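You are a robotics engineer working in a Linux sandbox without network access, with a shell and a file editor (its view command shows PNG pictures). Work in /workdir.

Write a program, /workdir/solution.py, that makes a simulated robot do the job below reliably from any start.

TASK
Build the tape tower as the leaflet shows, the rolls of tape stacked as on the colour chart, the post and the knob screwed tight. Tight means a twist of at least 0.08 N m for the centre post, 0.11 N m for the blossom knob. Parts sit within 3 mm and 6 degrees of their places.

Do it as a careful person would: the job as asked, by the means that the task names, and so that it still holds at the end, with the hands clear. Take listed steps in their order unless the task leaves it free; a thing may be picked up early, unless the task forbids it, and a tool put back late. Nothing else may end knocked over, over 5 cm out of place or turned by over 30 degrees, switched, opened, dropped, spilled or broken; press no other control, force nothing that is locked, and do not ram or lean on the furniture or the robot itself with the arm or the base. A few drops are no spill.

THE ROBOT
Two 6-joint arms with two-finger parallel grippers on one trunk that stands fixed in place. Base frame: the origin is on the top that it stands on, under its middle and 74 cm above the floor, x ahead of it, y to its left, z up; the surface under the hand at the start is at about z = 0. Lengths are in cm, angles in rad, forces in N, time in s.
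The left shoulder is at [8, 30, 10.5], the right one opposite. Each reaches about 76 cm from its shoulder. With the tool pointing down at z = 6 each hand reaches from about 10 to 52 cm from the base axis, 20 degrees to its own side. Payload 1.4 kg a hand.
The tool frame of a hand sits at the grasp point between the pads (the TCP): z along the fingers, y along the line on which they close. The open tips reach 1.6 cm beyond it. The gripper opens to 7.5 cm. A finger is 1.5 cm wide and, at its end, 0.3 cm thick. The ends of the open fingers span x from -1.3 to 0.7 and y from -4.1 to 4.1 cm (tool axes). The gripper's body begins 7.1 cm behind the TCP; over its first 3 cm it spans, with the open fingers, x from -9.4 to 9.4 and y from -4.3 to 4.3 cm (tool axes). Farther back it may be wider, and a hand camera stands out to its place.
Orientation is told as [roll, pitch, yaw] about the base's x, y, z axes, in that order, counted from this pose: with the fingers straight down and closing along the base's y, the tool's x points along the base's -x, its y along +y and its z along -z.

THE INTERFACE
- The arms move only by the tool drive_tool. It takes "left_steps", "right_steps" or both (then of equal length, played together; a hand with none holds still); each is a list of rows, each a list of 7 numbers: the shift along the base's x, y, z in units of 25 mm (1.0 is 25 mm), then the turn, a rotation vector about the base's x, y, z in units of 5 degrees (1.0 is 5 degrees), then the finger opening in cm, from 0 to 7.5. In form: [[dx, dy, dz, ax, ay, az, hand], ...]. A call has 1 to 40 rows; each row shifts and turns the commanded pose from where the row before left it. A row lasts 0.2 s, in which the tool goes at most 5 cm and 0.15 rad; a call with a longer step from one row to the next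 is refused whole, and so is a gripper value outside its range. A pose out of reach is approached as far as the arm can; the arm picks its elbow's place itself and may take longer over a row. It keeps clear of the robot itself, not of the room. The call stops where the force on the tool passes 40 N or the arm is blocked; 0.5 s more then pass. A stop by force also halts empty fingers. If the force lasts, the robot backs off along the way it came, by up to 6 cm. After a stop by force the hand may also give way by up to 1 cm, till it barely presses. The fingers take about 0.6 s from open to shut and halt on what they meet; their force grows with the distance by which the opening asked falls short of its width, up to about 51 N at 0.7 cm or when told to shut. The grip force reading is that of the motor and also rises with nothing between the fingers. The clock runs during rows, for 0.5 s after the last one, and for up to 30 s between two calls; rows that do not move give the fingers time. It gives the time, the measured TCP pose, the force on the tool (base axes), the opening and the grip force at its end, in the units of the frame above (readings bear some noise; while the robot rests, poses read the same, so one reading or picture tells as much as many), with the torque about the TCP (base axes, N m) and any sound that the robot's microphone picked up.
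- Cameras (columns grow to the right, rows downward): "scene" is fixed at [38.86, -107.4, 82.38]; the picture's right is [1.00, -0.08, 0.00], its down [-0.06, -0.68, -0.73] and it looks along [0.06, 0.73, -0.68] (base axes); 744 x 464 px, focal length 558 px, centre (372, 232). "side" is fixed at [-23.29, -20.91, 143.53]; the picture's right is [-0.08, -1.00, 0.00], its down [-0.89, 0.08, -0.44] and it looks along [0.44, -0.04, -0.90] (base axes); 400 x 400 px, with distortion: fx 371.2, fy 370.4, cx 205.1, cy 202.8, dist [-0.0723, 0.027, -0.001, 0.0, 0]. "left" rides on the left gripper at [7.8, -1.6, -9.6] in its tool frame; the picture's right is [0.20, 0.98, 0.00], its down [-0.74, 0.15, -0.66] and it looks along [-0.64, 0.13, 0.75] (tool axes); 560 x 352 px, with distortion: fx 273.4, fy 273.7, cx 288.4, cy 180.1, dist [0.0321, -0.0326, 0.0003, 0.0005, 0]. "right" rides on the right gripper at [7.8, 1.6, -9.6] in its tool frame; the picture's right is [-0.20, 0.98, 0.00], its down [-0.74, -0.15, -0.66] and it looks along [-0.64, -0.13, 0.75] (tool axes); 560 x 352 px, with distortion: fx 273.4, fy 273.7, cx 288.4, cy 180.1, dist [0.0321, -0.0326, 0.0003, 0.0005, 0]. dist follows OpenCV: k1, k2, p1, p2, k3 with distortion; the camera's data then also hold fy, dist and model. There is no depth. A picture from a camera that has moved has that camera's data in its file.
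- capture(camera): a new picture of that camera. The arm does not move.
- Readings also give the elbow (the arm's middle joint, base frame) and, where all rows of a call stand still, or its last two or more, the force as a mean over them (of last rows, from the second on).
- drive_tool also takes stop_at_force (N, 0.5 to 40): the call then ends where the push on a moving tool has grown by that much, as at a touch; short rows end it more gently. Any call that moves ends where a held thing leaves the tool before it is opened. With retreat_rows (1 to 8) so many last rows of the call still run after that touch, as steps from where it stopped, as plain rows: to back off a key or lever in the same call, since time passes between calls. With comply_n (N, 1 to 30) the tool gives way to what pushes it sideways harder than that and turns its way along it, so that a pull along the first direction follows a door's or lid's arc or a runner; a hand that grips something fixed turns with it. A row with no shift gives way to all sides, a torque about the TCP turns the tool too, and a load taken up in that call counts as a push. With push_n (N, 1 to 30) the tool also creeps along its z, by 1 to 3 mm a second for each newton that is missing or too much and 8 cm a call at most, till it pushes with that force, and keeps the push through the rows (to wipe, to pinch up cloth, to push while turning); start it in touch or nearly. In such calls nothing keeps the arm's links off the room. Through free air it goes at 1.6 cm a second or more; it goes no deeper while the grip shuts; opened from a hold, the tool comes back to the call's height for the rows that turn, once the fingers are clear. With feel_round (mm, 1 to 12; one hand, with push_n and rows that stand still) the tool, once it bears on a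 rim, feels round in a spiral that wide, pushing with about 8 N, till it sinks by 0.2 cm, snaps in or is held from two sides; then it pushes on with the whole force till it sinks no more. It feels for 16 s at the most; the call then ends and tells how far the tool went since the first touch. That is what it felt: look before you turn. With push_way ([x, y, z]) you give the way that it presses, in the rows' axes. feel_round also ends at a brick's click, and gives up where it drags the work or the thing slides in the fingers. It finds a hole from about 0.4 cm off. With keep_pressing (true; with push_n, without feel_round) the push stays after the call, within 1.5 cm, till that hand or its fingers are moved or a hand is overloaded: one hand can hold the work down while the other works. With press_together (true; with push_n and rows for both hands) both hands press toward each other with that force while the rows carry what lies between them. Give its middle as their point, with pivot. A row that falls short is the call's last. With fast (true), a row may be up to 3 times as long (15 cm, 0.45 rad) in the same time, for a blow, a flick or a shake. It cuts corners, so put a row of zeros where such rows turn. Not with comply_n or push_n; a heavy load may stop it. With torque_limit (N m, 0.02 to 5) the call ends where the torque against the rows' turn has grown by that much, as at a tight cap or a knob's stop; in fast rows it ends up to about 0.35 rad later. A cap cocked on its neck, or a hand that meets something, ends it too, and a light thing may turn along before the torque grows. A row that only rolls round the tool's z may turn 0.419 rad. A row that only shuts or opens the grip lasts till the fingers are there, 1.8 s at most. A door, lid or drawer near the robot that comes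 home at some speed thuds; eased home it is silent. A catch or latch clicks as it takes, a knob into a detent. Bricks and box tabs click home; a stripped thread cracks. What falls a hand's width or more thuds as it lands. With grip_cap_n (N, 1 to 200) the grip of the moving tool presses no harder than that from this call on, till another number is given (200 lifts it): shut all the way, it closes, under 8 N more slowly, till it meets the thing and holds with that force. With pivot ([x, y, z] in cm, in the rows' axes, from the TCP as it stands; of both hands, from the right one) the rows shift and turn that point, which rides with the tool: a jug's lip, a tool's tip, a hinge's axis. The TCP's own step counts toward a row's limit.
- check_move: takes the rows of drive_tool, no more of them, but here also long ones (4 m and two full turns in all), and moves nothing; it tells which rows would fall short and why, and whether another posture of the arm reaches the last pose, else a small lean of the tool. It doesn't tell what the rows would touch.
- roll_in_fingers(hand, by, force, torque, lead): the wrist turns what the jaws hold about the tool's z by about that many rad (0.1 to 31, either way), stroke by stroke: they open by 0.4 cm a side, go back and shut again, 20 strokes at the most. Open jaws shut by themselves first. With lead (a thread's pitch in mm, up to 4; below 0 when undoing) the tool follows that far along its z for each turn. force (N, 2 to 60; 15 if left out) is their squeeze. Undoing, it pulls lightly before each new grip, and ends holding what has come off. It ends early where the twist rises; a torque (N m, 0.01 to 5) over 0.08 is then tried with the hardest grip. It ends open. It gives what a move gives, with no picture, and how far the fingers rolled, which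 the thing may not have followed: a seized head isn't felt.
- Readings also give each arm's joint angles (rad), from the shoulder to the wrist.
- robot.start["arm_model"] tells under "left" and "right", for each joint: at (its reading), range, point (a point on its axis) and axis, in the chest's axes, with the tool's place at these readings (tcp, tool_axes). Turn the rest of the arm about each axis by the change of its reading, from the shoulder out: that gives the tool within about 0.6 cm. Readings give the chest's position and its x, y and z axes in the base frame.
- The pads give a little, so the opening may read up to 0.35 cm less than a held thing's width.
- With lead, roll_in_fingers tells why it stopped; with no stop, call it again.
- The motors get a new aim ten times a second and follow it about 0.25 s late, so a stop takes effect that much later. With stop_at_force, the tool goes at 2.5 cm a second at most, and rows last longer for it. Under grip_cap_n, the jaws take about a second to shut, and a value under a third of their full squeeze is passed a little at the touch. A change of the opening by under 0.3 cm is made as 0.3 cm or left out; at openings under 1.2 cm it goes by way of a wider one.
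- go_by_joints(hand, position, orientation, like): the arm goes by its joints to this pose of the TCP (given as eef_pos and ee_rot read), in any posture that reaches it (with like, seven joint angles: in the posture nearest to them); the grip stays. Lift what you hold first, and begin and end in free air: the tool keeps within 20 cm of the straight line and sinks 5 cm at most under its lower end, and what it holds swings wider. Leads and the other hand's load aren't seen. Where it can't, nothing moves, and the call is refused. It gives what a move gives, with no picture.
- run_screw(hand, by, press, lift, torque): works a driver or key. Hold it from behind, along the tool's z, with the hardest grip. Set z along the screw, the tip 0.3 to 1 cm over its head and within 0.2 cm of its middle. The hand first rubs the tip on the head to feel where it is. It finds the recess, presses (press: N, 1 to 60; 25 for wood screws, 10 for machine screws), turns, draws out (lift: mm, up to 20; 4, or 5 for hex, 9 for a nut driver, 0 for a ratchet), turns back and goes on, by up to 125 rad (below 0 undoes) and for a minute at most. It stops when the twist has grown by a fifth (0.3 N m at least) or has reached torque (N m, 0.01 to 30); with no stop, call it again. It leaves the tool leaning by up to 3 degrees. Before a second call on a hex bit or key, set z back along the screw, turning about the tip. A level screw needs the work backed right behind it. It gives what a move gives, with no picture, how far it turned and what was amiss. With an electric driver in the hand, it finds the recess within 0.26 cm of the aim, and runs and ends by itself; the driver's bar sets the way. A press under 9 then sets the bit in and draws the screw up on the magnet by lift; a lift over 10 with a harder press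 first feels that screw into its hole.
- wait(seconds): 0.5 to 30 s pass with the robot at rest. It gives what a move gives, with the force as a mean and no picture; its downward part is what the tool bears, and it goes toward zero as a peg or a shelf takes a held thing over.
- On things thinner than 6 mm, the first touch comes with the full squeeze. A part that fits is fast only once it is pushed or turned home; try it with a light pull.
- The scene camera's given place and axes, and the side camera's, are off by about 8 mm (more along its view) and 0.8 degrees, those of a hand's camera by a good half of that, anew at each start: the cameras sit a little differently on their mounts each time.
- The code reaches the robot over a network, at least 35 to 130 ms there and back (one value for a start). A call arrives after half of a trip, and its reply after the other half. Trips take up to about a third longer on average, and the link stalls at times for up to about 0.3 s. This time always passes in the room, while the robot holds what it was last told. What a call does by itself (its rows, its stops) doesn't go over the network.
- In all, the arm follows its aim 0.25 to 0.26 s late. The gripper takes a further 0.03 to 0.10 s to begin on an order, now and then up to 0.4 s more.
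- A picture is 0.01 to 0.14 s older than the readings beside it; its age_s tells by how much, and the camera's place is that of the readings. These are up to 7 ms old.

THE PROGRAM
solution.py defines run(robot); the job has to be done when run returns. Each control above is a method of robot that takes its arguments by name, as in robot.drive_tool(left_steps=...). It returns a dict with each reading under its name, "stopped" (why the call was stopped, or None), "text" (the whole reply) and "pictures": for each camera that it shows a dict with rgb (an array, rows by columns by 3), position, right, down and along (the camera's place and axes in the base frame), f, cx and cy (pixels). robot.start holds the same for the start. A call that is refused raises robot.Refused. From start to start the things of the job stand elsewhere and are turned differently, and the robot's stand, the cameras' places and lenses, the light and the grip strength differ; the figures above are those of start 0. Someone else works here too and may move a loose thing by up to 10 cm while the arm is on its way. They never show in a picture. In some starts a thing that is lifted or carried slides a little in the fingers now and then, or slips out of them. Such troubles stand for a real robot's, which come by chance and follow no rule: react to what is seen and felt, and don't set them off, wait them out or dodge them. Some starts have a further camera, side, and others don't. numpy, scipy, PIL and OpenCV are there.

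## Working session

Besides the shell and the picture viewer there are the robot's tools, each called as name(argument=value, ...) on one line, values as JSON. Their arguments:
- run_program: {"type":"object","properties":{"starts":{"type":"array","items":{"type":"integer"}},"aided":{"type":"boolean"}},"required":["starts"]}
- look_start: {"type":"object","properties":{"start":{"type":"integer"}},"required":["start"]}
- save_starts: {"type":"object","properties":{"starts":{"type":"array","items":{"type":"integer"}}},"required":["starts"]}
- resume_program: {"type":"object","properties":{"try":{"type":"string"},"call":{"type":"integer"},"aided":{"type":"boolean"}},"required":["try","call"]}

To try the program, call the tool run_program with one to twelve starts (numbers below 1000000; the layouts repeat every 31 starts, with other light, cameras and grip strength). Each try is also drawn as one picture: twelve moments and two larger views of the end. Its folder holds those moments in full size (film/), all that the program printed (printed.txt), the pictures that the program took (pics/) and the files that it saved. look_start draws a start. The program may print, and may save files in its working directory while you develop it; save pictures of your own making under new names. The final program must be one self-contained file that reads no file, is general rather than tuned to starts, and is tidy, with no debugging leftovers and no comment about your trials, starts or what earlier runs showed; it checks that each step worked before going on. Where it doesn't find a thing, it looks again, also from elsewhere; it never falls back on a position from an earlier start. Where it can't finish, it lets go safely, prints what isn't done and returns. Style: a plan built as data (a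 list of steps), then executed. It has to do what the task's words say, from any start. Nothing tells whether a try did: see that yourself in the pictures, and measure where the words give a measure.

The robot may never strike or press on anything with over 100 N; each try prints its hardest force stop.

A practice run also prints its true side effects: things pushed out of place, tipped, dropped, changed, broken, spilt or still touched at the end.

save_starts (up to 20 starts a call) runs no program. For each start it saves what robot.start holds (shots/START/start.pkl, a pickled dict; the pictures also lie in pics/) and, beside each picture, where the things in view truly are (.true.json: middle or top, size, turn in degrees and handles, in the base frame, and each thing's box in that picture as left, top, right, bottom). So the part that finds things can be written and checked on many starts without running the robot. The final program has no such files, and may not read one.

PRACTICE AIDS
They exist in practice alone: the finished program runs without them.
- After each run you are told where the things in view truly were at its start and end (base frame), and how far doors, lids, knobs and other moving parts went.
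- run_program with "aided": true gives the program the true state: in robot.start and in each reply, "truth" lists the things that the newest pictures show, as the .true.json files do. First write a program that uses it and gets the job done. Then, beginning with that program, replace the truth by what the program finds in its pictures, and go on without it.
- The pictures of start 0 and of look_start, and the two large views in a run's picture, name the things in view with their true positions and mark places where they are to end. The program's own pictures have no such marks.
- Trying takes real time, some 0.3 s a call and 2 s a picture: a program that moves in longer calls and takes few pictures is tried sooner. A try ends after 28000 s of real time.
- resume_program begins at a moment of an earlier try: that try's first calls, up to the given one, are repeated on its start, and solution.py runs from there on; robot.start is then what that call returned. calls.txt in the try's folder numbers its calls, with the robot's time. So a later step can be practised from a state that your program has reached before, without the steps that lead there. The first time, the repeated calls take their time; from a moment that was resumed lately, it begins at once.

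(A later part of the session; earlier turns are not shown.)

```bash
cd /workdir && cat src/p3_arm.py src/p4_room.py
```

```text
# ----------------------------------------------------------------- the arm

class Arm:
    """One arm. Poses are true ones, as far as the errors of its readings are known."""

    def __init__(self, robot, side):
        self.robot, self.side = robot, side
        self.linkage = Linkage(robot.start["arm_model"][side], np.array(robot.start["chest position"]))
        self.reply = robot.start
        self.opening = OPEN
        self.aim = self.reading

    def read(self, name):
        return self.reply[f"{self.side}_{name}"]

    @property
    def reading(self):
        axes = Rotation.from_euler("xyz", self.read("ee_rot")).as_matrix() @ FINGERS_DOWN
        return Pose(self.read("eef_pos"), axes)

    @property
    def angles(self):
        return self.linkage.angles(self.reading)

    @property
    def pose(self):
        return self.linkage.true_pose(self.angles)

    def posture(self, pose):
        angles = self.linkage.posture(pose)
        if angles is None:
            raise Trouble("out of reach")
        return angles

    def order(self, pose):
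        """What the readings are to show for the tool to be at a pose."""
        return self.linkage.tool(self.posture(pose))

    def steps(self, orders):
        """The rows that lead from the present aim through these ordered poses."""
        moves = (a.to(b) for a, b in zip([self.aim] + orders, orders))
        return {f"{self.side}_steps": [np.r_[shift / 2.5, spin / (5 * DEG), self.opening].tolist() for shift, spin in moves]}

    def can_pass(self, orders):
        """Whether the robot would let the arm go through these ordered poses."""
        return "short" not in self.robot.check_move(**self.steps(orders))["text"]

    def drive(self, orders, **options):
        for first in range(0, len(orders), 40):
            batch = orders[first:first + 40]
            self.reply = self.robot.drive_tool(**self.steps(batch), **options)
            self.aim = batch[-1]
            if self.reply["stopped"]:
                self.aim = self.reading
                raise Trouble(self.reply["stopped"])

    def follow(self, orders):
        """Move through free air, and make sure of having got there."""
        self.drive(orders)
        shift, spin = self.reading.to(self.aim)
        if length(shift) > 1.2 or length(spin) > 4 * DEG:
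            self.aim = self.reading
        if length(shift) > 3.0 or length(spin) > 7 * DEG:
            raise Trouble("the arm fell short")

    def travel(self, postures):
        orders = [self.linkage.tool(angles) for angles in postures]
        self.follow(straight(self.aim, orders[0], 3.5) + orders[1:])

    def glide(self, pose, step=2.0):
        """Go straight to a pose."""
        self.follow(straight(self.aim, self.order(pose), step))

    def nudge(self, pose, step=1.2):
        """Move by what the readings lack of a pose. This takes up the joints' friction and sag."""
        shift, spin = self.reading.to(self.order(pose))
        self.drive(straight(self.aim, self.aim.turned(spin).shifted(shift), step))

    def settle(self, pose, tolerance=0.15):
        """Nudge till the tool is at a pose; tells how far it still is."""
        for _ in range(4):
            self.nudge(pose)
            if length(self.pose.at - pose.at) < tolerance:
                break
        return length(self.pose.at - pose.at)

    def grip(self, opening, **options):
        self.opening = float(np.clip(opening, 0, OPEN))
        self.drive([self.aim] * 3, **options)
        return self.read("width")


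Mark = namedtuple("Mark", "view ray tone")


class Eye:
    """The hand camera of an arm. Rolls seen from two places tell the arm's errors."""

    MOUNT_SPREAD = np.array([0.5, 0.5, 0.5, 0.4 * DEG, 0.4 * DEG, 0.4 * DEG])

    def __init__(self, arm):
        self.arm = arm
        self.given = arm.reading.inverse() @ View(arm.robot.start["pictures"][arm.side]).given
        self.offset = np.zeros(6)
        self.views, self.marks = [], []
        self.latest, self.learning = None, True
        self.tips = None
        self.table = None

    def mount(self, offset=None):
        offset = self.offset if offset is None else offset
        return self.given.turned(offset[3:]).shifted(offset[:3])

    def look(self):
        view = View(self.arm.robot.capture(camera=self.arm.side)["pictures"][self.arm.side])
        return self.adopt(view, self.arm.read("width"))

    def adopt(self, view, opening):
        view.angles, view.opening = self.arm.linkage.angles(view.given @ self.given.inverse()), opening
        view.pose = self.tool(view) @ self.mount()
        self.latest = view
        if self.learning:
            self.views.append(view)
        if self.table is not None:
            self.develop(view)
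        return view

    def tool(self, view):
        return self.arm.linkage.true_pose(view.angles)

    def develop(self, view):
        view.develop(self.table, [self.mount().inverse().place(piece) for piece in finger_pieces(view.opening)])

    def mark(self, view, seen):
        """Note the ray on which a roll's ring was seen."""
        ray = view.pose.inverse().place(seen.pose.at + UP * ROLL_HEIGHT)
        self.marks.append(Mark(view, ray / length(ray), seen.tone))

    def adjust(self):
        """Learn from the first pictures the table's colour and the errors of the readings."""
        self.table = np.median([view.rgb[:130:3, ::3] for view in self.views], (0, 1, 2))
        self.tips = fingertips(self.views)
        self.calibrate()
        for tolerances in ((40, 15, 5), (15, 5)):
            self.marks = []
            for view in self.views:
                self.develop(view)
                for seen in filter(None, (sighting(view, "roll", guess) for guess in first_guesses(view, "roll"))):
                    self.mark(view, seen)
            self.calibrate(tolerances)
        self.marks = []

    def stop_learning(self):
        self.views, self.marks, self.learning = [], [], False

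    def _places(self, cameras):
        """Where each mark's ray meets the height of the rings, and the ray itself."""
        starts = np.array([cameras[mark.view].at for mark in self.marks]).reshape(-1, 3)
        rays = np.array([cameras[mark.view].axes @ mark.ray for mark in self.marks]).reshape(-1, 3)
        rays = rays * (starts[:, 2:] - ROLL_HEIGHT) / np.maximum(-rays[:, 2:], 0.05)
        return (starts + rays)[:, :2], rays

    def _pairs(self, tolerance):
        """Pairs of marks that are likely the same roll, with weights that turn cm into pixels."""
        places, rays = self._places({mark.view: mark.view.pose for mark in self.marks})
        lengths = np.linalg.norm(rays, axis=1)
        slant = rays[:, :2] / rays[:, 2:]
        spreads = (lengths / 270)[:, None, None] ** 2 * (np.eye(2) + slant[:, :, None] * slant[:, None])
        first, second = np.triu_indices(len(places), 1)
        weights = np.linalg.inv(np.linalg.cholesky(spreads[first] + spreads[second] + 0.02 ** 2 * np.eye(2)))
        gaps = np.linalg.norm(np.einsum("nij,nj->ni", weights, places[first] - places[second]), axis=1)
        tones = np.array([mark.tone for mark in self.marks]).reshape(-1, 3)
        alike = (gaps < tolerance) & (np.linalg.norm(tones[first] - tones[second], axis=1) < 0.3)
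        return first[alike], second[alike], weights[alike]

    def calibrate(self, tolerances=(5,)):
        """Fit the errors of the readings and the camera's mount to the marks and the fingertips."""
        linkage, views = self.arm.linkage, {mark.view for mark in self.marks}
        spread = np.r_[self.MOUNT_SPREAD, linkage.ERROR_SPREAD]
        corners = (TIP + [0, OPEN / 2, 0]) * [[1, -1, 1], [1, 1, 1]]

        def misses(x, first, second, weights, scale):
            mount = self.mount(x[:6] * spread[:6])
            places, _ = self._places({v: linkage.true_pose(v.angles, x[6:] * spread[6:]) @ mount for v in views})
            gaps = np.einsum("nij,nj->ni", weights, places[first] - places[second])
            size = (gaps ** 2).sum(1, keepdims=True) / scale ** 2 + 1e-9
            tips = (self.views[0].project(corners, mount) - self.tips).ravel()
            return np.r_[x, tips / 1.2, (gaps * np.sqrt(np.log1p(size) / size)).ravel()]

        for tolerance in tolerances:
            x = least_squares(misses, np.r_[self.offset, linkage.errors] / spread, max_nfev=12,
                              args=(*self._pairs(tolerance), tolerance / 5)).x * spread
            self.offset, linkage.errors = x[:6], x[6:]
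            for view in self.views:
                view.pose = self.tool(view) @ self.mount()


# ------------------------------------------------------- keeping clear of things

# The hand and the arm are balls (x, y, z, radius). All that stands in the room,
# but for the boards, is made of upright columns (x, y, radius, foot, top).

FIFTHS = np.linspace(0.2, 1, 5)


@functools.lru_cache(maxsize=None)
def hand_balls(opening, camera):
    """The camera with its bracket (the first five), the fingers and the gripper's body, in tool axes."""
    balls = [(camera[0] + 0.2, camera[1], camera[2] - 0.5, 2.2)]
    balls += [(x, camera[1] * x / camera[0], -10.8, 1.0) for x in (1.0, 2.5, 4.0, 5.5)]
    for z in (1.55, 0.8, 0.0, -0.7, -1.5, -2.4, -3.3, -4.2, -5.2, -6.2):
        back = np.interp(-z, [-1.55, 0.7, 4.0, 6.2], [0.65, 2.3, 4.5, 6.5])
        thick = np.interp(-z, [-1.55, 1.4, 5.0], [0.3, 0.7, 2.5])
        balls += [(x, side * (opening / 2 + y), z, 0.0) for x in np.linspace(-back, 0.55, math.ceil(back / 1.1) + 1)
                  for y in (0, thick) for side in (-1, 1)]
    balls += [(x, y, -7.3, 1.1) for x in np.linspace(-8.4, -0.4, 7) for y in np.linspace(-3.3, 3.3, 6)]
    balls += [(x, y, -9.3, 1.6) for x in (-7.9, -4.4, -0.9) for y in (-2.8, 0, 2.8)]
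    return np.array(balls + [(-4.4, 0, z, 4.0) for z in (-11.5, -15.0)])


def arm_balls(linkage, angles):
    """Upper arm (the first three), forearm and wrist."""
    shoulder, elbow, knuckle, wrist = linkage.chain(angles)
    outward = turn_z(angles[0]) @ turn_y(angles[1:4].sum()) @ [-1, 0, 0]
    upper, fore = np.outer([0, 0.6, 1], elbow - shoulder) + shoulder, np.outer(FIFTHS, knuckle - elbow) + elbow
    return np.c_[np.r_[upper, fore, [wrist, wrist + 6 * outward]], [3.8, 3.8, 5.2, 3.8, 3.8, 3.8, 3.8, 4.2, 4.0, 3.8]]


def line_gaps(balls, start, end):
    """For each set of balls, how far it stays from its own stretch of a line."""
    along, offsets = (end - start)[..., None, :], balls[..., :3] - start[..., None, :]
    share = np.clip((offsets * along).sum(-1) / (along ** 2).sum(-1), 0, 1)
    return (np.linalg.norm(offsets - share[..., None] * along, axis=-1) - balls[..., 3]).min(-1)


def carried(pose, balls):
    return np.c_[pose.place(balls[:, :3]), balls[:, 3]]


def ball_columns(balls):
    return [(x, y, radius, z - radius, z + radius) for x, y, z, radius in balls]


def arm_columns(eye):
    """An arm that stands still, with its hand and its pedestal."""
    arm = eye.arm
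    hand = [(-1, y, z, 2.4 - 0.15 * z) for y in (-4, 4) for z in (0, -4)]
    hand += [(-4.4, 0, -9, 6.0), (-4.4, 0, -14, 4.2), (3, 0, -10.5, 2.2), (*eye.given.at, 2.8)]
    balls = np.r_[carried(arm.pose, np.array(hand)), arm_balls(arm.linkage, arm.angles)]
    return ball_columns(balls) + pedestal_columns(arm.linkage.foot)


def part_columns(kind, pose):
    """The columns of a part; one that doesn't stand upright is a row of short ones."""
    columns = []
    for x, y, radius, foot, top in KINDS[kind].columns:
        if pose.lean < 15 * DEG:
            at = pose.place([x, y, foot])
            columns.append((at[0], at[1], radius, at[2], at[2] + top - foot))
        else:
            middles = pose.place([(x, y, z) for z in np.linspace(foot, top, math.ceil((top - foot) / radius) + 1)])
            columns += ball_columns([(*middle, radius) for middle in middles])
    return columns


def part_balls(kind, pose):
    """Points round a part, for when it is a hand's load."""
    rings = [circle(12) * radius + (x, y, z) for x, y, radius, foot, top in KINDS[kind].columns
             for z in np.linspace(foot, top, math.ceil((top - foot) / 1.5) + 1)]
    return np.pad(pose.place(np.concatenate(rings)), ((0, 0), (0, 1)))


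def pedestal_columns(foot):
    """An arm's pedestal and the plate that it is bolted to."""
    return [(foot[0], foot[1], 4.8, 0, 14.0)] + [(foot[0] + x, foot[1] + y, 2.2, 0, 0.9)
                                                for x in (-1.8, 1.8) for y in (-8.2, -5, 5, 8.2)]


def mast_columns():
    foot = [(0, 0, 5.3, 0, 4.2), (0, 0, 4.7, 4.0, 5.6), (0, 0, 3.6, 5.0, 11.8)]
    return foot + [(-0.45 * (z - 10), 0, 2.8, z - 1.5, z + 1.5) for z in range(12, 60, 3)]


def column_gaps(balls, columns):
    """For each set of balls, how far it stays from the nearest column."""
    columns = np.reshape(columns, (-1, 5))
    low, high = (limit(balls[..., :3].reshape(-1, 3), 0) for limit in (np.min, np.max))
    reach = columns[:, 2:3] + 7
    columns = columns[((columns[:, :2] > low[:2] - reach) & (columns[:, :2] < high[:2] + reach)).all(1)
                      & (columns[:, 4] > low[2] - 7)]
    x, y, z, radius = (balls[..., k, None] for k in range(4))
    level = np.hypot(x - columns[:, 0], y - columns[:, 1]) - columns[:, 2]
    height = np.maximum(columns[:, 3] - z, z - columns[:, 4])
    gaps = np.hypot(np.maximum(level, 0), np.maximum(height, 0)) + np.minimum(np.maximum(level, height), 0)
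    return (gaps - radius).min((1, 2), initial=9.0)


def board_distances(points, board):
    """How far points are from a board, taken with its stand and all the room behind it."""
    back, side, up = np.moveaxis(board.pose.inverse().place(points), -1, 0)
    face = up * math.sin(board.lean) - back * math.cos(board.lean)
    return np.maximum.reduce([face, np.abs(side) - board.width / 2, up - board.height * math.cos(board.lean)])


class Space:
    """What one arm has to keep clear of, given its fingers' opening and its load.

    leeway is how much nearer to the upper arm the camera may come than is sure to be allowed.
    """

    LIFTS = np.array([(0, 0), (7, 0), (0, 8), (8, 8), (16, 0), (18, -12), (14, 14), (28, -18), (28, 0), (40, -20)]) * DEG

    def __init__(self, eye, columns, boards, opening=OPEN, load=(), floor=0.0, leeway=0.0):
        self.linkage, self.columns, self.boards = eye.arm.linkage, columns, boards
        self.floor, self.leeway = floor, leeway
        self.hand = np.r_[hand_balls(round(opening, 1), tuple(eye.given.at)), np.reshape(load, (-1, 4))]

    def gaps(self, postures, floor=True):
        """How far the hand, its load and the arm stay from everything, in each posture."""
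        hand = np.array([carried(self.linkage.true_pose(angles), self.hand) for angles in postures])
        arm = np.array([arm_balls(self.linkage, angles) for angles in postures])
        whole = np.concatenate([hand, arm[:, 1:]], 1)
        foot = self.linkage.foot
        upper = arm[:, 0, :3], arm[:, 2, :3]
        itself = np.minimum.reduce([line_gaps(hand[:, :5], *upper) - 5.0 + self.leeway, line_gaps(hand[:, 5:], *upper) - 5.0,
                                    line_gaps(hand, foot, foot + 7 * UP) - 5.7])
        gaps = [column_gaps(hand, self.columns + pedestal_columns(foot)[1:]), column_gaps(arm[:, 1:], self.columns),
                3 * itself]
        gaps += [(whole[..., 2] - whole[..., 3]).min(1) - self.floor] * floor
        gaps += [(board_distances(whole[..., :3], board) - whole[..., 3]).min(1) - 0.7 for board in self.boards]
        return np.min(gaps, 0)

    def gap(self, poses, floor=True, exact=True):
        """The least gap over some poses of the tool; minus infinity if one is out of reach."""
        postures = [self.linkage.solve(pose) if exact else self.linkage.posture(pose) for pose in poses]
        return -np.inf if any(angles is None for angles in postures) else self.gaps(postures, floor).min()

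    def between(self, start, end, step=1.0):
        """Postures from one to another, each a row's length apart, without the first."""
        ends = [self.linkage.tool(angles) for angles in (start, (start + end) / 2, end)]
        moves = [a.to(b) for a, b in zip(ends, ends[1:])]
        rows = 2 * max(max(length(shift) / 3.0, length(spin) / 0.11) for shift, spin in moves)
        return list(np.linspace(start, end, math.ceil(rows / step) + 2)[1:])

    def lifted(self, angles):
        """The posture itself, and some in which the hand is higher or nearer."""
        low, high = self.linkage.limits.T
        changes = [[0, -back, -stretch, back + stretch, 0, 0] for back, stretch in self.LIFTS[1:]]
        return [angles] + [np.clip(angles + change, np.maximum(low + 2 * DEG, [-4, -4, 12 * DEG, -4, -4, -4]), high - 2 * DEG)
                           for change in changes]

    def route(self, start, goal, margin=1.3):
        """Postures that lead clear of everything to a goal."""
        leave, arrive = np.minimum(self.gaps([start, goal]) - 0.15, margin)
        exits = [(a, way) for a in self.lifted(start) for way in [self.between(start, a, 0.6)] if self.gaps(way).min() > leave]
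        entries = [(b, way) for b in self.lifted(goal) for way in [self.between(b, goal, 0.6)] if self.gaps(way).min() > arrive]
        pairs = sorted(itertools.product(exits, entries), key=lambda pair: len(pair[0][1]) + len(pair[1][1]))
        for (a, _), (b, _) in pairs:
            gaps = self.gaps(self.between(a, b, 0.6))
            steps = np.arange(len(gaps)) * 0.25
            if (gaps > np.minimum.reduce([leave + steps, arrive + steps[::-1], np.full(len(gaps), margin)])).all():
                corners = [start] + [via for via in (a, b) if via is not start and via is not goal] + [goal]
                return [angles for ends in zip(corners, corners[1:]) for angles in self.between(*ends)]
        raise Trouble("no clear way")
```

```bash
cd /workdir && sed -n 100,260p src/p2_vision.py
```

```text
def flanks(eye, radius, low, high, colour, at=(0, 0, 0), count=10):
    """The two straight sides of an upright cylinder."""
    spread = math.acos(min(1, radius / max(apart(eye, at), 1e-6)))
    outward = np.repeat([heading(bearing(eye - at) + s * spread) for s in (-1, 1)], count, 0)
    heights = np.tile(np.linspace(low, high, count), 2)
    return Edges(at + outward * radius + UP * heights[:, None], np.tile(UP, (2 * count, 1)), outward,
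                 np.tile(colour, (2 * count, 1)))


def border(points, colour):
    """A closed level line that runs anticlockwise."""
    along = np.roll(points, -1, 0) - np.roll(points, 1, 0)
    along /= np.linalg.norm(along, axis=1, keepdims=True)
    return Edges(points, along, np.cross(along, UP), np.tile(colour, (len(points), 1)))


def joined(*edges):
    return Edges(*map(np.concatenate, zip(*edges)))


def peg_place(index):
    """Place of a peg on the base, or of a hole in the plate; the first lies along x."""
    return PEG_CIRCLE * heading(index * 120 * DEG)


def ring_outline(eye):
    return rim(eye, ROLL_BORE - 0.0013 * length(eye), ROLL_HEIGHT, -0.6 * BRIGHT, count=40)


def roll_outline(eye, tone):
    colour, core = (mix / max(length(mix), 1e-6) for mix in (tone * [0.25, 1, 1], (CARD - tone) * [0.6, 1, 1]))
    edges = [ring_outline(eye), rim(eye, ROLL_RADIUS, ROLL_HEIGHT, colour, -1),
             rim(eye, ROLL_RADIUS, 0.03, colour, 1), flanks(eye, ROLL_RADIUS, 0.4, 1.1, colour, count=3)]
    if length(eye) < 18 and length(CARD - tone) > 0.25:
        edges.append(rim(eye, ROLL_CORE, ROLL_HEIGHT, core, count=40))
    return joined(*edges)


def spindle_outline(eye):
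    return joined(flanks(eye, SPINDLE_RADIUS, 0.4, 6.0, WARM, count=14), rim(eye, SPINDLE_RADIUS, 0.1, WARM, 1),
                  rim(eye, 1.05, SHOULDER, WARM, -1, count=20))


def post_outline(eye):
    return joined(flanks(eye, POST_RADIUS, 0.4, 6.3, WARM, count=14), rim(eye, POST_RADIUS, 0.07, WARM, 1),
                  rim(eye, POST_RADIUS, SHOULDER - 0.07, WARM, -1, count=20))


def peg_outline(eye, at=(0, 0, 0)):
    return joined(rim(eye, PEG_RADIUS, PEG_TOP - 0.03, WARM, -1, at, 20),
                  rim(eye, PEG_RADIUS, BASE_TOP + 0.08, WARM, 1, at, 20),
                  flanks(eye, PEG_RADIUS, BASE_TOP + 0.3, PEG_TOP - 0.3, WARM, at, 4))


def disc_outline(eye):
    return joined(rim(eye, BASE_RADIUS - 0.03, BASE_TOP - 0.06, 0.15 * BRIGHT - WARM, -1, count=72),
                  rim(eye, BASE_RADIUS, 0.2, 0.15 * BRIGHT - WARM, 1, count=36))


def base_outline(eye):
    return joined(disc_outline(eye), *(peg_outline(eye, peg_place(k)) for k in range(3)))


def plate_outline(eye):
    corners = [[peg_place(k) + PLATE_CORNER * heading((k * 120 + a) * DEG) for a in range(-60, 61, 20)]
               for k in range(3)]
    line = np.concatenate([np.r_[corners[k], np.linspace(corners[k][-1], corners[(k + 1) % 3][0], 12)[1:-1]]
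                           for k in range(3)])
    edge = border(line, 1.5 * PINK)
    edge.points[:, 2] = np.where(((eye - line) * edge.outward).sum(1) > 0, 0.02, PLATE_THICKNESS - 0.02)
    holes = [rim(eye, 0.4, PLATE_THICKNESS, -0.6 * BRIGHT, 0, peg_place(k), 12) for k in range(3)]
    return joined(edge, *holes, rim(eye, 0.29, HUB_TOP, -0.6 * BRIGHT, count=12))


def knob_outline(eye):
    petal = [(-32, 1.07), (-27, 1.3), (-20, 1.52), (-10, 1.66), (0, 1.58), (10, 1.66), (20, 1.52), (27, 1.3), (32, 1.07)]
    line = np.array([r * heading((72 * k + a) * DEG) + UP * KNOB_HEIGHT for k in range(5) for a, r in petal])
    return joined(rim(eye, 0.33, KNOB_HEIGHT, 1.5 * PINK, count=20), border(line, 0.6 * BRIGHT - 0.6 * WARM))


def hidden(eye, points, posts):
    """Which points lie behind one of these upright cylinders (x, y, radius, foot, top)."""
    covered = np.zeros(len(points), bool)
    rays = eye - points
    for x, y, radius, foot, top in posts:
        offset = points[:, :2] - (x, y)
        a, b = (rays[:, :2] ** 2).sum(1) + 1e-9, (offset * rays[:, :2]).sum(1)
        reach = b * b - a * ((offset ** 2).sum(1) - (radius + 0.15) ** 2)
        root = np.sqrt(np.maximum(reach, 0))
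        enter, leave = np.maximum((-b - root) / a, 0.01), np.minimum((-b + root) / a, 1)
        ends = np.sort([points[:, 2] + rays[:, 2] * enter, points[:, 2] + rays[:, 2] * leave], 0)
        covered |= (reach > 0) & (leave > enter) & (ends[0] < top + 0.1) & (ends[1] > foot)
    return covered


def trace(view, pose, outline, reach, posts):
    """Seek an outline's edges within reach pixels of where a pose puts them."""
    edges = outline(pose.inverse().place(view.pose.at))
    points = pose.place(edges.points)
    pixels = view.project(points)
    along = view.project(pose.place(edges.points + 0.01 * edges.along)) - pixels
    along /= np.linalg.norm(along, axis=1, keepdims=True) + 1e-12
    normal = along[:, ::-1] * [1, -1]
    normal *= np.sign(((view.project(pose.place(edges.points + 0.01 * edges.outward)) - pixels) * normal)
                      .sum(1, keepdims=True))
    steps = np.arange(-reach - 1, reach + 1.01, 0.5)
    line = pixels[:, None] + steps[:, None] * normal[:, None]
    values = sum(view.sample(line + side * along[:, None]) for side in (-0.8, 0, 0.8)) / 3
    seen = np.isfinite(values[:, np.abs(steps) <= 2, 0]).all(1) & ~hidden(view.pose.at, points, posts)
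    level = np.fmax(np.fmax.reduce(values[..., 0], 1), 0.3)
    profile = (values * edges.colour[:, None]).sum(2) / level[:, None]
    fall = np.nan_to_num(profile[:, :-2] - profile[:, 2:])
    steps, rows = steps[1:-1], np.arange(len(points))
    best = np.argmax((fall * np.exp(-0.4 * (steps / reach) ** 2))[:, 1:-1], 1) + 1
    before, peak, after = (fall[rows, best + k] for k in (-1, 0, 1))
    between = np.clip(0.5 * (before - after) / np.minimum(before - 2 * peak + after, -1e-6), -1, 1)
    found = pixels + (steps[best] + 0.5 * between)[:, None] * normal
    keep = seen & (peak > 0.028) & (peak >= np.maximum(before, after))
    return edges.points[keep], found[keep], normal[keep], int(seen.sum())


def fit(views, pose, outline, spread, posts=(), reaches=(6, 4, 2.5, 2), start=None, yaw=0.0):
    """Fit an outline to the edges in some views.

    spread tells how far the pose may be off: three shifts and three turns, in axes turned by yaw.
    The answer holds the share of the visible outline that lies on an edge.
    """
    axes = np.kron(np.eye(2), turn_z(yaw))
    stiffness = axes / np.maximum(spread, 1e-5) ** 2 @ axes.T
    prior, pose = pose, start or pose
    misses, seen = np.zeros(0), 0
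    for reach in reaches:
        traces = [(view, *trace(view, pose, outline, reach, posts)) for view in views]
        seen = sum(t[4] for t in traces)
        for scale in (reach / 2, reach / 4, reach / 4):
            slopes, misses = [], []
            for view, points, found, normal, _ in traces:
                placed = pose.place(points)
                pixels = view.project(placed)
                slope = np.stack([((view.project(placed + 1e-3 * axis) - pixels) * normal).sum(1) / 1e-3
                                  for axis in np.eye(3)], 1)
                slopes.append(np.c_[slope, np.cross(placed - pose.at, slope)])
                misses.append(((found - pixels) * normal).sum(1))
            slopes, misses = np.concatenate(slopes), np.concatenate(misses)
            weights = 1 / (1 + (misses / scale) ** 2) ** 2
            step = np.linalg.solve(slopes.T @ (slopes * weights[:, None]) + stiffness,
                                   slopes.T @ (weights * misses) + stiffness @ np.concatenate(pose.to(prior)))
            pose = pose.turned(step[3:]).shifted(step[:3])
    count = int((np.abs(misses) < 0.9).sum())
    return Fit(pose, count / max(seen, 1), count)


def freedom(level=0.0, height=0.0, lean=0.0, yaw=0.0):
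    return np.array([level, level, height, lean, lean, yaw])


# Finding parts. Every place on the table is scored by how much it looks like a part.

def table_grid(view, step, height, coarsest):
    """A level grid round the camera's footprint, and which of its points show well."""
```

```bash
cd /workdir && cat src/p5_bench.py src/p6_look.py
```

```text
# ------------------------------------------------------ what lies on the table

@dataclass(eq=False)
class Part:
    """A loose part, with the sum of what the pictures have told of it."""
    kind: str
    pose: Pose
    tone: np.ndarray = None
    weight: float = 0.0
    doubts: int = 0
    view: View = None
    failures: list = field(default_factory=list)

    @property
    def columns(self):
        return part_columns(self.kind, self.pose)

    def add(self, seen, view):
        if apart(seen.pose.at, self.pose.at) > 1.2:
            self.weight = 0.0
        share = seen.weight / (seen.weight + self.weight)
        shift, period = seen.pose.at - self.pose.at, KINDS[self.kind].period
        spin = wrapped(seen.pose.yaw - self.pose.yaw, period) if period else 0.0
        self.pose = self.pose.turned(UP * spin * share).shifted(shift * share)
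        if seen.tone is not None:
            self.tone = self.tone + (seen.tone - self.tone) * share
        self.weight, self.doubts, self.view = self.weight + seen.weight, 0, view


# A place in the tower: the kind of part that goes there, its peg (None for the
# middle), the height of the part's foot at home, and a roll's colour.
Seat = namedtuple("Seat", "kind peg height colour", defaults=(None,))


def seat_outline(seat):
    return outline_of(seat.kind, seat.colour and np.array(TAPES[seat.colour]))


class Tower:
    """The base and what has been built on it. Its x axis points to the back left peg."""

    def __init__(self, pose):
        self.pose = upright(pose.at, wrapped(pose.yaw - 60 * DEG, 120 * DEG) + 60 * DEG)
        self.filled = []

    @staticmethod
    def local(seat):
        return Pose((0 if seat.peg is None else peg_place(seat.peg)) + UP * seat.height)

    def place(self, seat):
        return self.pose @ self.local(seat)

    def columns(self, without=None):
        return part_columns("base", self.pose) + [column for seat in self.filled if seat != without
                                                  for column in part_columns(seat.kind, self.place(seat))]

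    def outline(self, eye):
        """The edges that the tower shows of its base, bare pegs, post, spindles, plate and newest roll."""
        pieces = [(None, disc_outline(eye))]
        pieces += [(None, peg_outline(eye, peg_place(k))) for k in range(3) if all(s.peg != k for s in self.filled)]
        for seat in self.filled:
            if seat.kind in ("post", "spindle", "plate") or seat.colour and seat is self.filled[-1]:
                at = self.local(seat).at
                edges = seat_outline(seat)(eye - at)
                pieces.append((seat, edges._replace(points=edges.points + at)))
        shown = []
        for own, edges in pieces:
            others = [column for seat in self.filled if seat != own for column in part_columns(seat.kind, self.local(seat))]
            keep = ~hidden(eye, edges.points, others)
            shown.append(Edges(*(values[keep] for values in edges)))
        return joined(*shown)

    def track(self, view, posts, steady):
        """Fit the tower anew to a picture; tells whether it shows. If steady, it can only have shifted a little."""
        spread = freedom(0.4, 0.05, 0.004, 0.006 if steady else 0.06)
        for guess in itertools.chain([self.pose], () if steady else self._elsewhere(view)):
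            found = fit([view], guess, self.outline, spread, posts, (10, 6, 4, 2.5, 2))
            if found.count > 75 and not steady:
                found = fit([view], found.pose, self.outline, freedom(0.4, 0.2, 0.004, 0.06), posts, (2.5, 2))
            if found.share > 0.35 and found.count > (10 if steady else 18 if guess is self.pose else 45):
                self.pose = upright(found.pose.at, found.pose.yaw)
                self.last = found[1:]  #DBG
                return True
        return False

    def _elsewhere(self, view):
        for guess in first_guesses(view, "base")[:3]:
            if apart(guess.at, self.pose.at) < 14:
                for spin in (0, -12, 12, -24, 24):
                    yield upright(guess.at, self.pose.yaw + spin * DEG)


class Bench:
    """All that is known of the table, and how well each patch of it has been seen."""

    def __init__(self, eye, fixed):
        self.eye, self.fixed = eye, fixed
        self.parts, self.boards, self.tower = [], [], None
        self.stands, self.load_columns = [], []
        self.extent, self.last_loss = None, None
        foot = eye.arm.linkage.foot
        cells = np.array([(x, y, 0.0) for x in range(-12, 90, 3) for y in range(-108, 110, 3)])
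        reach = np.linalg.norm(cells - foot, axis=1)
        self.cells = cells[(reach > 7) & (reach < 80)]
        self.grains = np.full(len(self.cells), 0.6)

    def columns(self, without=None):
        loose = [column for part in self.parts if part is not without for column in part.columns]
        return self.fixed + self.stands + loose + (self.tower.columns(without) if self.tower else [])

    def space(self, without=None, **options):
        return Space(self.eye, self.columns(without), self.boards, **options)

    def screens(self):
        """Columns that block the view of the table: the robot, its load and the tower as a whole."""
        screens = self.fixed + self.load_columns + pedestal_columns(self.eye.arm.linkage.foot)[:1]
        if self.tower:
            top = max(column[4] for column in self.tower.columns())
            screens.append((*self.tower.pose.at[:2], 7.2, 0, top if self.tower.filled else BASE_TOP))
        return screens

    def in_sight(self, eye, points):
        """Which points have nothing big between them and a camera."""
        clear = ~hidden(eye, points, self.screens())
        rays = points + (eye - points) * np.linspace(0, 0.8, 12)[:, None, None]
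        for board in self.boards:
            clear &= (board_distances(rays, board) > 0).all(0)
        return clear

    def find_boards(self):
        """Place the leaflet and the chart; the wall is just behind the leaflet."""
        frame = self.tower.pose.turned(-60 * DEG * UP)
        leaflet, chart = (find_board(self.eye.views, board, frame) for board in (leaflet_board(), chart_board()))
        self.boards = [board for board in (leaflet, chart) if board]
        if leaflet:
            self.boards.append(Board(leaflet.pose @ Pose([17, 0, 0]), 400.0, 200.0, 0.0, None))
        if chart:
            self.stands = [(*chart.pose.place([-0.6, side, 0])[:2], 1.9, 0, 1.4) for side in np.linspace(-7, 7, 8)]
        return bool(leaflet and chart)

    def find_base(self, views):
        """Set up the tower where these pictures show the base best."""
        found = [seen for view in views for guess in first_guesses(view, "base")[:2]
                 for seen in [sighting(view, "base", guess)] if seen]
        if found:
            best = max(found, key=lambda seen: seen.weight).pose
            self.tower = Tower(fit(views, best, base_outline, freedom(0.5, yaw=0.2)).pose)
        return bool(found)

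    def note_extent(self):
        """The table reaches at least as far as the parts lie on it."""
        places = [part.pose.at for part in self.parts] + list(self.tower.pose.place(circle(8) * BASE_RADIUS))
        self.extent = cv2.convexHull(np.float32(places)[:, :2].copy())

    def on_table(self, points):
        return np.array([cv2.pointPolygonTest(self.extent, (float(x), float(y)), False) >= 0 for x, y, _ in points])

    def loose(self, kind):
        return [part for part in self.parts if part.kind == kind]

    def wanted(self, kind):
        """How many parts of a kind are not yet in the tower."""
        return KINDS[kind].count - sum(seat.kind == kind for seat in self.tower.filled)

    def update(self, view):
        """Take in all that a picture shows of the loose parts."""
        for kind in ("plate", "post", "spindle", "knob", "roll"):
            if self.wanted(kind) or self.loose(kind):
                for seen in self._update_kind(view, kind):
                    if self.eye.learning and kind == "roll":
                        self.eye.mark(view, seen)
        patch = self.cells + (circle(4) * 2 + UP)[:, None]
        shown = view.sees(patch).all(0) & self.in_sight(view.pose.at, self.cells + UP)
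        self.grains[shown] = np.minimum(self.grains, view.grain(self.cells))[shown]

    def _update_kind(self, view, kind):
        radius, found = KINDS[kind].radius, []
        known = [part for part in self.loose(kind) if part.pose.lean < 15 * DEG]
        guesses = [part.pose for part in known] + first_guesses(view, kind)
        places = np.reshape([guess.at for guess in guesses], (-1, 3)) + UP
        for guess in itertools.compress(guesses, self.in_sight(view.pose.at, places)):
            if any(apart(guess.at, seen.pose.at) < radius + 1 for seen in found):
                continue
            posts = [c for part in self.parts if apart(part.pose.at, guess.at) > radius + 1 for c in part.columns]
            seen = sighting(view, kind, guess, posts + self.screens())
            if seen and all(apart(seen.pose.at, other.pose.at) > radius + 1 for other in found):
                found.append(seen)
                part = next((p for p in known if apart(p.pose.at, seen.pose.at) < radius + 1), None)
                if part is None:
                    part = Part(kind, seen.pose, seen.tone)
                    self.parts.append(part)
                part.add(seen, view)
        for part in known:
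            if part.view is not view and self._plain_to_see(view, part):
                part.doubts += 2 if view.bare(part.pose.place(KINDS[kind].skin)) > 0.8 else 1
                if part.doubts >= 2 and 1500 * part.doubts / view.grain(part.pose.at) ** 2 > part.weight:
                    self.forget(part)
        return found

    def _plain_to_see(self, view, part):
        points = part_balls(part.kind, part.pose)[:, :3]
        others = [column for other in self.parts if other is not part for column in other.columns]
        shown = view.sees(points) & self.in_sight(view.pose.at, points + UP * 0.1) & ~hidden(view.pose.at, points, others)
        return shown.mean() > 0.9 and view.grain(part.pose.at) < 0.2

    def forget(self, part):
        """A part is no longer where it was: the table round there has to be seen again."""
        if part in self.parts:
            self.parts.remove(part)
        self.unsee(part.pose.at, 14)

    def unsee(self, at, radius):
        self.last_loss = at
        self.grains[np.linalg.norm(self.cells - at * [1, 1, 0], axis=1) < radius] = 0.6

    def rolls(self):
        """The loose rolls by their colours, shared out so that all fit best."""
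        colours = [colour for colour in TAPES if all(seat.colour != colour for seat in self.tower.filled)]
        rolls = self.loose("roll")
        costs = np.reshape([tape_mismatch(roll.tone, colour) for roll in rolls for colour in colours],
                           (len(rolls), len(colours)))
        pairs = zip(*linear_sum_assignment(np.minimum(costs, 0.4) ** 2))
        return {colours[c]: rolls[r] for r, c in pairs if costs[r, c] < 0.3}

    def part_for(self, seat):
        """The loose part that is to go to a seat; None if none is known."""
        if seat.kind == "roll":
            return self.rolls().get(seat.colour)
        return max(self.loose(seat.kind), key=lambda part: part.weight, default=None)

    def complete(self):
        return (len(self.rolls()) >= self.wanted("roll")
                and all(len(self.loose(kind)) >= self.wanted(kind) for kind in ("plate", "post", "spindle", "knob")))

    def unseen(self, near, spread):
        """For each patch of the table, how much a missing part is to be expected there."""
        free = column_gaps(np.pad(self.cells + UP, ((0, 0), (0, 1)))[:, None], self.screens()) > 1.5
        for board in self.boards:
            free &= board_distances(self.cells, board) > 1.5
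        distances = np.linalg.norm(self.cells - near * [1, 1, 0], axis=1)
        return free * np.exp(-(distances / spread) ** 2) * np.clip((self.grains - 0.12) / 0.25, 0.01, 1) ** 2


# ------------------------------------------------------------ looking round

class Scout:
    """Takes the hand camera round the table."""

    # Swing toward the mast, reach, height, tilt and turn of the hand, for the first look round.
    TOUR = [(70, 19, 15, 0, 60), (65, 20, 17, 5, 0), (35, 24, 14, 0, 105), (32, 22, 17, 5, 0),
            (38, 18, 14, 0, -112), (10, 25, 20, 15, 0), (0, 26, 14, 15, 55), (-10, 26, 14, 15, -55),
            (-38, 18, 14, 0, 112), (-32, 22, 17, 5, 0), (-35, 24, 14, 0, -105), (-65, 22, 17, 5, 0),
            (-70, 22, 15, 0, -55)]
    ABOVE_ALL = ROD_TOP + 0.6

    def __init__(self, robot, side):
        self.arm = Arm(robot, side)
        self.eye = Eye(self.arm)
        idle = Eye(Arm(robot, "left" if side == "right" else "right"))
        self.bench = Bench(self.eye, mast_columns() + arm_columns(idle))
        self.foot = self.arm.linkage.foot
        self.rest = self.arm.reading
        self.lookout = Pose([*self.rest.at[:2], max(self.rest.at[2], 15)], tool_axes(bearing(self.rest.at - self.foot), 8 * DEG))

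    def go(self, pose, space):
        self.arm.travel(space.route(self.arm.angles, self.arm.posture(pose)))

    def tour(self):
        """Look round from near the arm's foot, and find the base."""
        self.eye.adopt(View(self.arm.robot.start["pictures"][self.arm.side]), OPEN)
        self.arm.glide(self.lookout)
        inward = -np.sign(self.foot[1]) * DEG
        space = self.bench.space(floor=self.ABOVE_ALL)
        for swing, reach, height, tilt, spin in self.TOUR[::1 if self.arm.angles[0] / inward > -20 else -1]:
            pose = Pose(self.foot + reach * heading(swing * inward) + UP * height,
                        tool_axes((swing + spin) * inward, tilt * DEG))
            if space.gap([pose]) > 1.3:
                self.go(pose, space)
                self.eye.look()
        self.eye.adjust()
        if not self.bench.find_base(self.eye.views) or apart(self.bench.tower.pose.at, self.foot) > 46:
            raise Trouble("the base is not within this arm's reach")

    def stand_down(self):
        """Go back to where the arm stood at first."""
        self.go(self.lookout, self.bench.space())
        self.arm.follow(straight(self.arm.aim, self.rest, 2.0))

    def survey(self):
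        """Place the base, the boards and the parts, and look further till nothing is missing."""
        self.tour()
        self.bench.find_boards()
        for view in self.eye.views:
            self.bench.update(view)
        for _ in range(10):
            if self.bench.complete():
                break
            self.peer(self.bench.unseen(self.bench.tower.pose.at, 40))
        self.eye.calibrate()
        self.bench.find_base(self.eye.views)
        self.bench.find_boards()
        self.bench.note_extent()
        self.eye.stop_learning()

    def outlooks(self):
        """Poses of the tool from which to look at the table."""
        for swing, reach, height, tilt, spin in itertools.product(
                range(-105, 106, 15), (16, 24, 32, 40, 48, 55), (13.5, 18), (0, 15, 30), (0, -50, 50, -105, 105)):
            pose = Pose(self.foot + reach * heading(swing * DEG) + UP * height, tool_axes((swing + spin) * DEG, tilt * DEG))
            angles = self.arm.linkage.solve(pose, margin=4 * DEG)
            if angles is not None:
                yield pose, angles

    def peer(self, interest):
        """Look from where the patches of most interest show best."""
        bench, lens, now = self.bench, self.eye.latest, self.arm.angles
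        chosen = np.argsort(-interest)[:250]
        cells, interest = bench.cells[chosen] + UP, interest[chosen]
        scored = []
        for pose, angles in self.outlooks():
            camera = pose @ self.eye.mount()
            rays = cells - camera.at
            grains = (rays ** 2).sum(1) / -rays[:, 2] / lens.focal[0]
            pixels = lens.project(cells, camera)
            shown = np.isfinite(lens.sample(pixels + [[[-14, -14]], [[14, -14]], [[-14, 14]], [[14, 14]]])[..., 0]).all(0)
            gains = interest * shown * np.clip((0.36 - grains) / 0.2, 0, 1) / (1 + 0.1 * length(angles - now))
            scored.append((gains, pose, camera))
        scored = sorted(scored, key=lambda entry: -entry[0].sum())[:120]
        scored.sort(key=lambda entry: -entry[0] @ bench.in_sight(entry[2].at, cells))
        space = bench.space(floor=self.ABOVE_ALL)
        gains, pose, _ = next((entry for entry in scored if space.gap([entry[1]]) > 2), (None, None, None))
        if pose is None:
            bench.grains[chosen[:60]] = 0.12
            return None
        self.go(pose, bench.space())
        view, before = self.eye.look(), bench.grains.copy()
        bench.update(view)
        tried = chosen[gains > 0]
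        bench.grains[tried] = np.minimum(bench.grains[tried], np.minimum(before[tried], 0.38) / 2 + 0.06)
        return view


def working_sides(start):
    """Both arms' names, first that of the arm on whose side the scene camera shows the rolls."""
    view = View(start["pictures"]["scene"])
    middle = np.array([(x, y, 0.0) for x in range(10, 50, 2) for y in range(-45, 45, 2)])
    view.develop(np.nanmedian(view.sample(view.project(middle), view.rgb), 0))
    rolls = filter(None, (sighting(view, "roll", guess) for guess in first_guesses(view, "roll")))
    return ("left", "right") if sum(seen.pose.at[1] for seen in rolls) > 0 else ("right", "left")
```

```bash
cd /workdir && cat src/p7_plan.py src/p9_job.py
```

```text
# ---------------------------------------------------------- choosing a grip

# How a kind of part is gripped: at which height, how far beyond the TCP, its width
# there, with what force, and how far the fingers may lean when it is set in place.
Grip = namedtuple("Grip", "height depth width force lean")
GRIPS = {
    "post": Grip(5.2, 0.0, 1.9, 22, 26 * DEG),
    "spindle": Grip(5.3, 0.0, 2.6, 22, 31 * DEG),
    "roll": Grip(1.1, 0.9, 4.0, 14, 26 * DEG),
    "plate": Grip(1.4, 0.9, 2.9, 28, 36 * DEG),
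    "knob": Grip(1.2, 0.9, 3.25, 22, 21 * DEG),
}
SCREWS = ("post", "knob")
# By how much the fingers open beyond a part: to take it, to take it in a tight place, and to let it go.
WIDE, NARROW, LOOSE = 2.6, 1.5, 1.1
HOVER = 7.5
LEAST_GAP = 0.25

Grasp = namedtuple("Grasp", "tool opening")
# Where a part is to be set down: its pose there, and the heights above that at
# which it may bump into something on the way, the highest first.
Goal = namedtuple("Goal", "pose ledges")
# How it gets there: its pose with the yaw chosen, and from how high it is let go.
Placing = namedtuple("Placing", "pose drop")


# An edge by which shut fingers can draw a part nearer: how far beyond its middle it is,
# how high, and the longest pull on it. A roll that is pulled by its bore tips easily.
Hook = namedtuple("Hook", "beyond height pull")
HOOKS = {
    "roll": (Hook(ROLL_RADIUS + 0.3, ROLL_HEIGHT, 20.0), Hook(-ROLL_BORE + 0.3, ROLL_HEIGHT, 5.0)),
    "plate": (Hook(HUB_RADIUS, HUB_TOP - 0.2, 20.0),),
    "knob": (Hook(KNOB_RADIUS, KNOB_HEIGHT - 0.2, 20.0),),
}


def hook_pose(part, hook, axes):
    """The tool with the underside of its shut fingers at a part's edge."""
    outward = heading(bearing(axes[:, 2]))
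    under = np.cross(axes[:, 2], np.cross(outward, UP))
    edge = part.pose.at + hook.beyond * outward + hook.height * UP
    return Pose(edge + axes @ [0.3, 0, -0.45] - 0.35 * under, axes)


def grip_pose(part, yaw, tilt):
    grip, axes = GRIPS[part.kind], tool_axes(yaw, tilt)
    return Pose(part.pose.place(UP * grip.height) - grip.depth * axes[:, 2], axes)


def facing(tool):
    """The yaw and the tilt of a tool whose fingers close along a level line."""
    yaw = bearing(tool.axes[:, 1]) - 90 * DEG
    return yaw, math.atan2(tool.axes[:, 2] @ heading(yaw), -tool.axes[2, 2])


def backed(tool, rise):
    """The tool raised, and drawn back the more, the more it leans."""
    return tool.shifted(rise * (UP - tool.axes[:, 2] * [1, 1, 0]))


def ranked(candidates, surcharge):
    """The choices of some (cost, choice) pairs with their whole costs, the cheapest first.

    A choice's surcharge is only worked out once it can matter.
    """
    queue = sorted((cost, k, False, choice) for k, (cost, choice) in enumerate(candidates))
    while queue and queue[0][0] < np.inf:
        cost, k, whole, choice = heapq.heappop(queue)
        if whole:
            yield choice, cost
        else:
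            heapq.heappush(queue, (cost + surcharge(choice), k, True, choice))


def cheapest(candidates, surcharge):
    return next(ranked(candidates, surcharge), (None, np.inf))


def gap_cost(gap, wanted):
    return np.inf if gap < LEAST_GAP else 2 * max(0.0, 1 - gap / wanted) ** 2


def shunning(part, tool):
    """What it costs to come at a part in much the same way as has failed before."""
    failures = sum(length(tool.to(failed)[1]) < 22 * DEG for failed in part.failures)
    return 3 * failures if failures < 4 else np.inf


class Planner:
    """Chooses how to hold a part so that it can be both taken and set down."""

    def __init__(self, bench):
        self.bench, self.linkage = bench, bench.eye.arm.linkage

    def strain(self, tool):
        """How awkward a pose of the tool is; infinite if it is out of reach."""
        angles = self.linkage.solve(tool)
        if angles is None:
            return np.inf
        spare = np.minimum(angles - self.linkage.limits[:, 0], self.linkage.limits[:, 1] - angles).min()
        return (0.25 * angles[5] ** 2 + 0.3 * angles[4] ** 2 + ((facing(tool)[1] - 10 * DEG) / (30 * DEG)) ** 2 / 2
                + max(0, 1 - angles[2] / (35 * DEG)) ** 2 + max(0, 1 - spare / (12 * DEG)) ** 2)

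    def crowding(self, part, grasp):
        """What it costs to bring the open fingers down round a part; infinite if they would hit something."""
        way = [backed(grasp.tool, rise) for rise in (0, 2.5, 1.2, 5, HOVER)]
        for leeway in (0.0, 1.5) if apart(part.pose.at, self.linkage.foot) < 20 else (0.0,):
            space = self.bench.space(part, opening=grasp.opening, floor=part.pose.at[2], leeway=leeway)
            if space.gap(way[:2]) > LEAST_GAP:
                return gap_cost(space.gap(way, floor=False, exact=False), 1.4) + 1.5 * leeway
        return np.inf

    def grasps(self, part, goal):
        """The ways to take a part, to a goal if one is given, the best first."""
        radial, placings = bearing(part.pose.at - self.linkage.foot), {}

        def surcharge(grasp):
            cost, hold = self.crowding(part, grasp), grasp.tool.inverse() @ part.pose
            if goal is None or cost == np.inf:
                return cost
            key = tuple((hold.axes if part.kind == "plate" else hold.axes[:, 2]).round(2).ravel())
            if key not in placings:
                placings[key] = self.placing(part, hold, goal)[1]
            return cost + placings[key]

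        tools = [grip_pose(part, radial + spin * DEG, tilt * DEG) for spin in range(-120, 121, 15) for tilt in range(-55, 46, 5)]
        costs = [self.strain(tool) + shunning(part, tool) for tool in tools]
        grasps = [(cost + extra, Grasp(tool, GRIPS[part.kind].width + beyond))
                  for cost, tool in zip(costs, tools) for beyond, extra in ((WIDE, 0), (NARROW, 1.2))]
        return (grasp for grasp, _ in ranked(grasps, surcharge))

    def placing(self, part, hold, goal, slack=0.0):
        """How to set a held part down, and what that costs."""
        grip, tool = GRIPS[part.kind], hold.inverse()
        yaw, tilt = facing(tool)
        if goal.ledges and abs(tilt) > grip.lean + slack:
            return None, np.inf
        space = self.bench.space(part, opening=grip.width + LOOSE)
        top = max(goal.ledges, default=0.0) + 3
        drops = np.arange(0, top - 2.9, 0.5) if part.kind == "roll" else [0.0]
        if part.kind == "plate" and goal.ledges:
            yaws = goal.pose.yaw + np.arange(3) * 120 * DEG
        else:
            yaws = bearing(goal.pose.at - self.linkage.foot) - yaw + np.arange(-120, 121, 15) * DEG

        def surcharge(placing):
            way = [placing.pose.shifted(UP * rise) @ tool for rise in np.linspace(placing.drop, top, 6)]
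            if part.kind in SCREWS and goal.ledges:
                way += [placing.pose.turned(-UP * spin * DEG) @ tool for spin in (30, 60, 90)]
            return gap_cost(space.gap(way, floor=False), 0.8) + self.strain(way[5]) / 2

        poses = [upright(goal.pose.at, yaw) for yaw in yaws]
        return cheapest([(strain / 2 + 0.6 * drop, Placing(pose, drop))
                         for pose in poses for strain in [self.strain(pose @ tool)] for drop in drops], surcharge)

    def arc(self, seat):
        """Poses of the tool, 8 degrees apart, for the longest clockwise stroke on a screw."""
        part = Part(seat.kind, self.bench.tower.place(seat))
        space = self.bench.space(seat, opening=GRIPS[seat.kind].width + 1.6)
        radial, arcs = bearing(part.pose.at - self.linkage.foot), []
        for tilt in np.arange(0, 26, 5) * DEG:
            tools = [grip_pose(part, radial + spin * DEG, tilt) for spin in range(104, -105, -8)]
            free = [self.strain(tool) < np.inf and space.gap([tool], floor=False) > 0.9 for tool in tools]
            arcs += [[tool for tool, _ in run] for ok, run in itertools.groupby(zip(tools, free), lambda pair: pair[1]) if ok]
        return min(arcs, key=lambda arc: 2 * np.mean([self.strain(tool) for tool in arc]) - len(arc), default=[])

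    def hauls(self, part, hook):
        """The tool's poses for hooking a part, each with the shift that draws it nearer, the best first."""
        space, outward = self.bench.space(part, opening=0.0, floor=part.pose.at[2]), bearing(part.pose.at - self.linkage.foot)
        distance = np.clip(apart(part.pose.at, self.linkage.foot) - 59, 5, hook.pull)

        def surcharge(haul):
            tool, shift = haul
            way = [backed(tool, rise) for rise in (3, 6)] + [tool.shifted(shift * share) for share in np.linspace(0, 1, 6)]
            swept = np.array([part_balls(part.kind, part.pose.shifted(shift * share)) for share in np.linspace(0.2, 1, 8)])
            return (gap_cost(space.gap(way, floor=False), 1.4) + gap_cost(space.gap(way), 0.5)
                    + min(3, gap_cost(column_gaps(swept, space.columns).min(), 1.5)))

        hauls = [(hook_pose(part, hook, tool_axes(yaw, tilt * DEG, roll * DEG)), -distance * heading(yaw))
                 for yaw in outward + np.arange(-45, 46, 15) * DEG for tilt in range(30, 71, 5) for roll in (-90, 90)]
        costs = [self.strain(tool) + shunning(part, tool) for tool, _ in hauls]
        return (haul for haul, _ in ranked(zip(costs, hauls), surcharge))

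    def free_spot(self, part, hold):
        """A placing on a free patch of the table, from where the part is easy to take."""
        bench, radius = self.bench, KINDS[part.kind].radius
        spots = bench.cells[bench.on_table(bench.cells)]
        columns = [column for column in bench.columns() if column[3] < 15]
        room = np.minimum.reduce([np.min([np.linalg.norm(spots[:, :2] - c[:2], axis=1) - c[2] for c in columns], 0)]
                                 + [board_distances(spots, board) for board in bench.boards]) - radius
        costs = (np.maximum(1 - room / 6, 0) ** 2 * 6 + ((np.linalg.norm(spots - self.linkage.foot, axis=1) - 40) / 14) ** 2
                 + np.linalg.norm(spots - part.pose.at, axis=1) / 50)
        spot, _ = cheapest(zip(costs[room > 1.2], spots[room > 1.2]),
                           lambda spot: 0 if self.placing(part, hold, Goal(Pose(spot), ()))[0] else np.inf)
        return None if spot is None else self.placing(part, hold, Goal(Pose(spot), ()))[0]


# ----------------------------------------------------------------- the job

Step = namedtuple("Step", "name action seat")
ATTEMPTS = 6


def make_plan():
    """The steps of the leaflet, in its order."""
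    post, knob = Seat("post", None, BASE_TOP), Seat("knob", None, BASE_TOP + SHOULDER + HUB_TOP)
    plan = [Step("make room round the base", Builder.make_room, None),
            Step("set the centre post on the base", Builder.install, post),
            Step("screw the centre post tight", Builder.tighten, post)]
    plan += [Step(f"set a spindle on the {stack} peg", Builder.install, Seat("spindle", peg, BASE_TOP))
             for stack, (peg, _) in CHART.items()]
    plan += [Step(f"stack the {colour} roll at the {stack}", Builder.install,
                  Seat("roll", peg, BASE_TOP + level * ROLL_HEIGHT, colour))
             for stack, (peg, colours) in CHART.items() for level, colour in enumerate(colours)]
    return plan + [Step("put the top plate on", Builder.install, Seat("plate", None, BASE_TOP + SHOULDER)),
                   Step("set the blossom knob on the post", Builder.install, knob),
                   Step("screw the blossom knob tight", Builder.tighten, knob),
                   Step("take the hand clear", Builder.withdraw, None)]


def attempted(robot, name, action, *arguments):
    """Whether an action goes through without trouble."""
    try:
        action(*arguments)
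    except (Trouble, robot.Refused) as trouble:
        print(f"Trouble while trying to {name}: {trouble}")
        note("TROUBLE", name, trouble)  #DBG
        return False
    return True


def get_ready(robot):
    """Look round with one arm after the other; gives the builder that has the base in reach, or None."""
    for side in 2 * working_sides(robot.start):
        builder = Builder(robot, side)
        if attempted(robot, f"look round with the {side} arm", builder.survey):
            return builder
        attempted(robot, f"take the {side} arm back", builder.stand_down)
    return None


def carry_out(builder, step):
    """Do a step, if need be in several attempts; tells whether it is done."""
    robot = builder.arm.robot
    for _ in range(ATTEMPTS):
        if attempted(robot, step.name, step.action, builder, step.seat):
            return True
        attempted(robot, "get the hand into free air", builder.recover)
    return False


def execute(builder, plan):
    """Work through a plan; gives the steps that are left undone."""
    for done, step in enumerate(plan):
        if not carry_out(builder, step):
            attempted(builder.arm.robot, "let go safely", builder.give_up)
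            return plan[done:]
        note("DONE", step.name)  #DBG
    return []


def run(robot):
    plan = make_plan()
    builder = get_ready(robot)
    undone = execute(builder, plan) if builder else plan
    for step in undone:
        print("Not done:", step.name)
    if not undone:
        print("The tape tower is built.")
```

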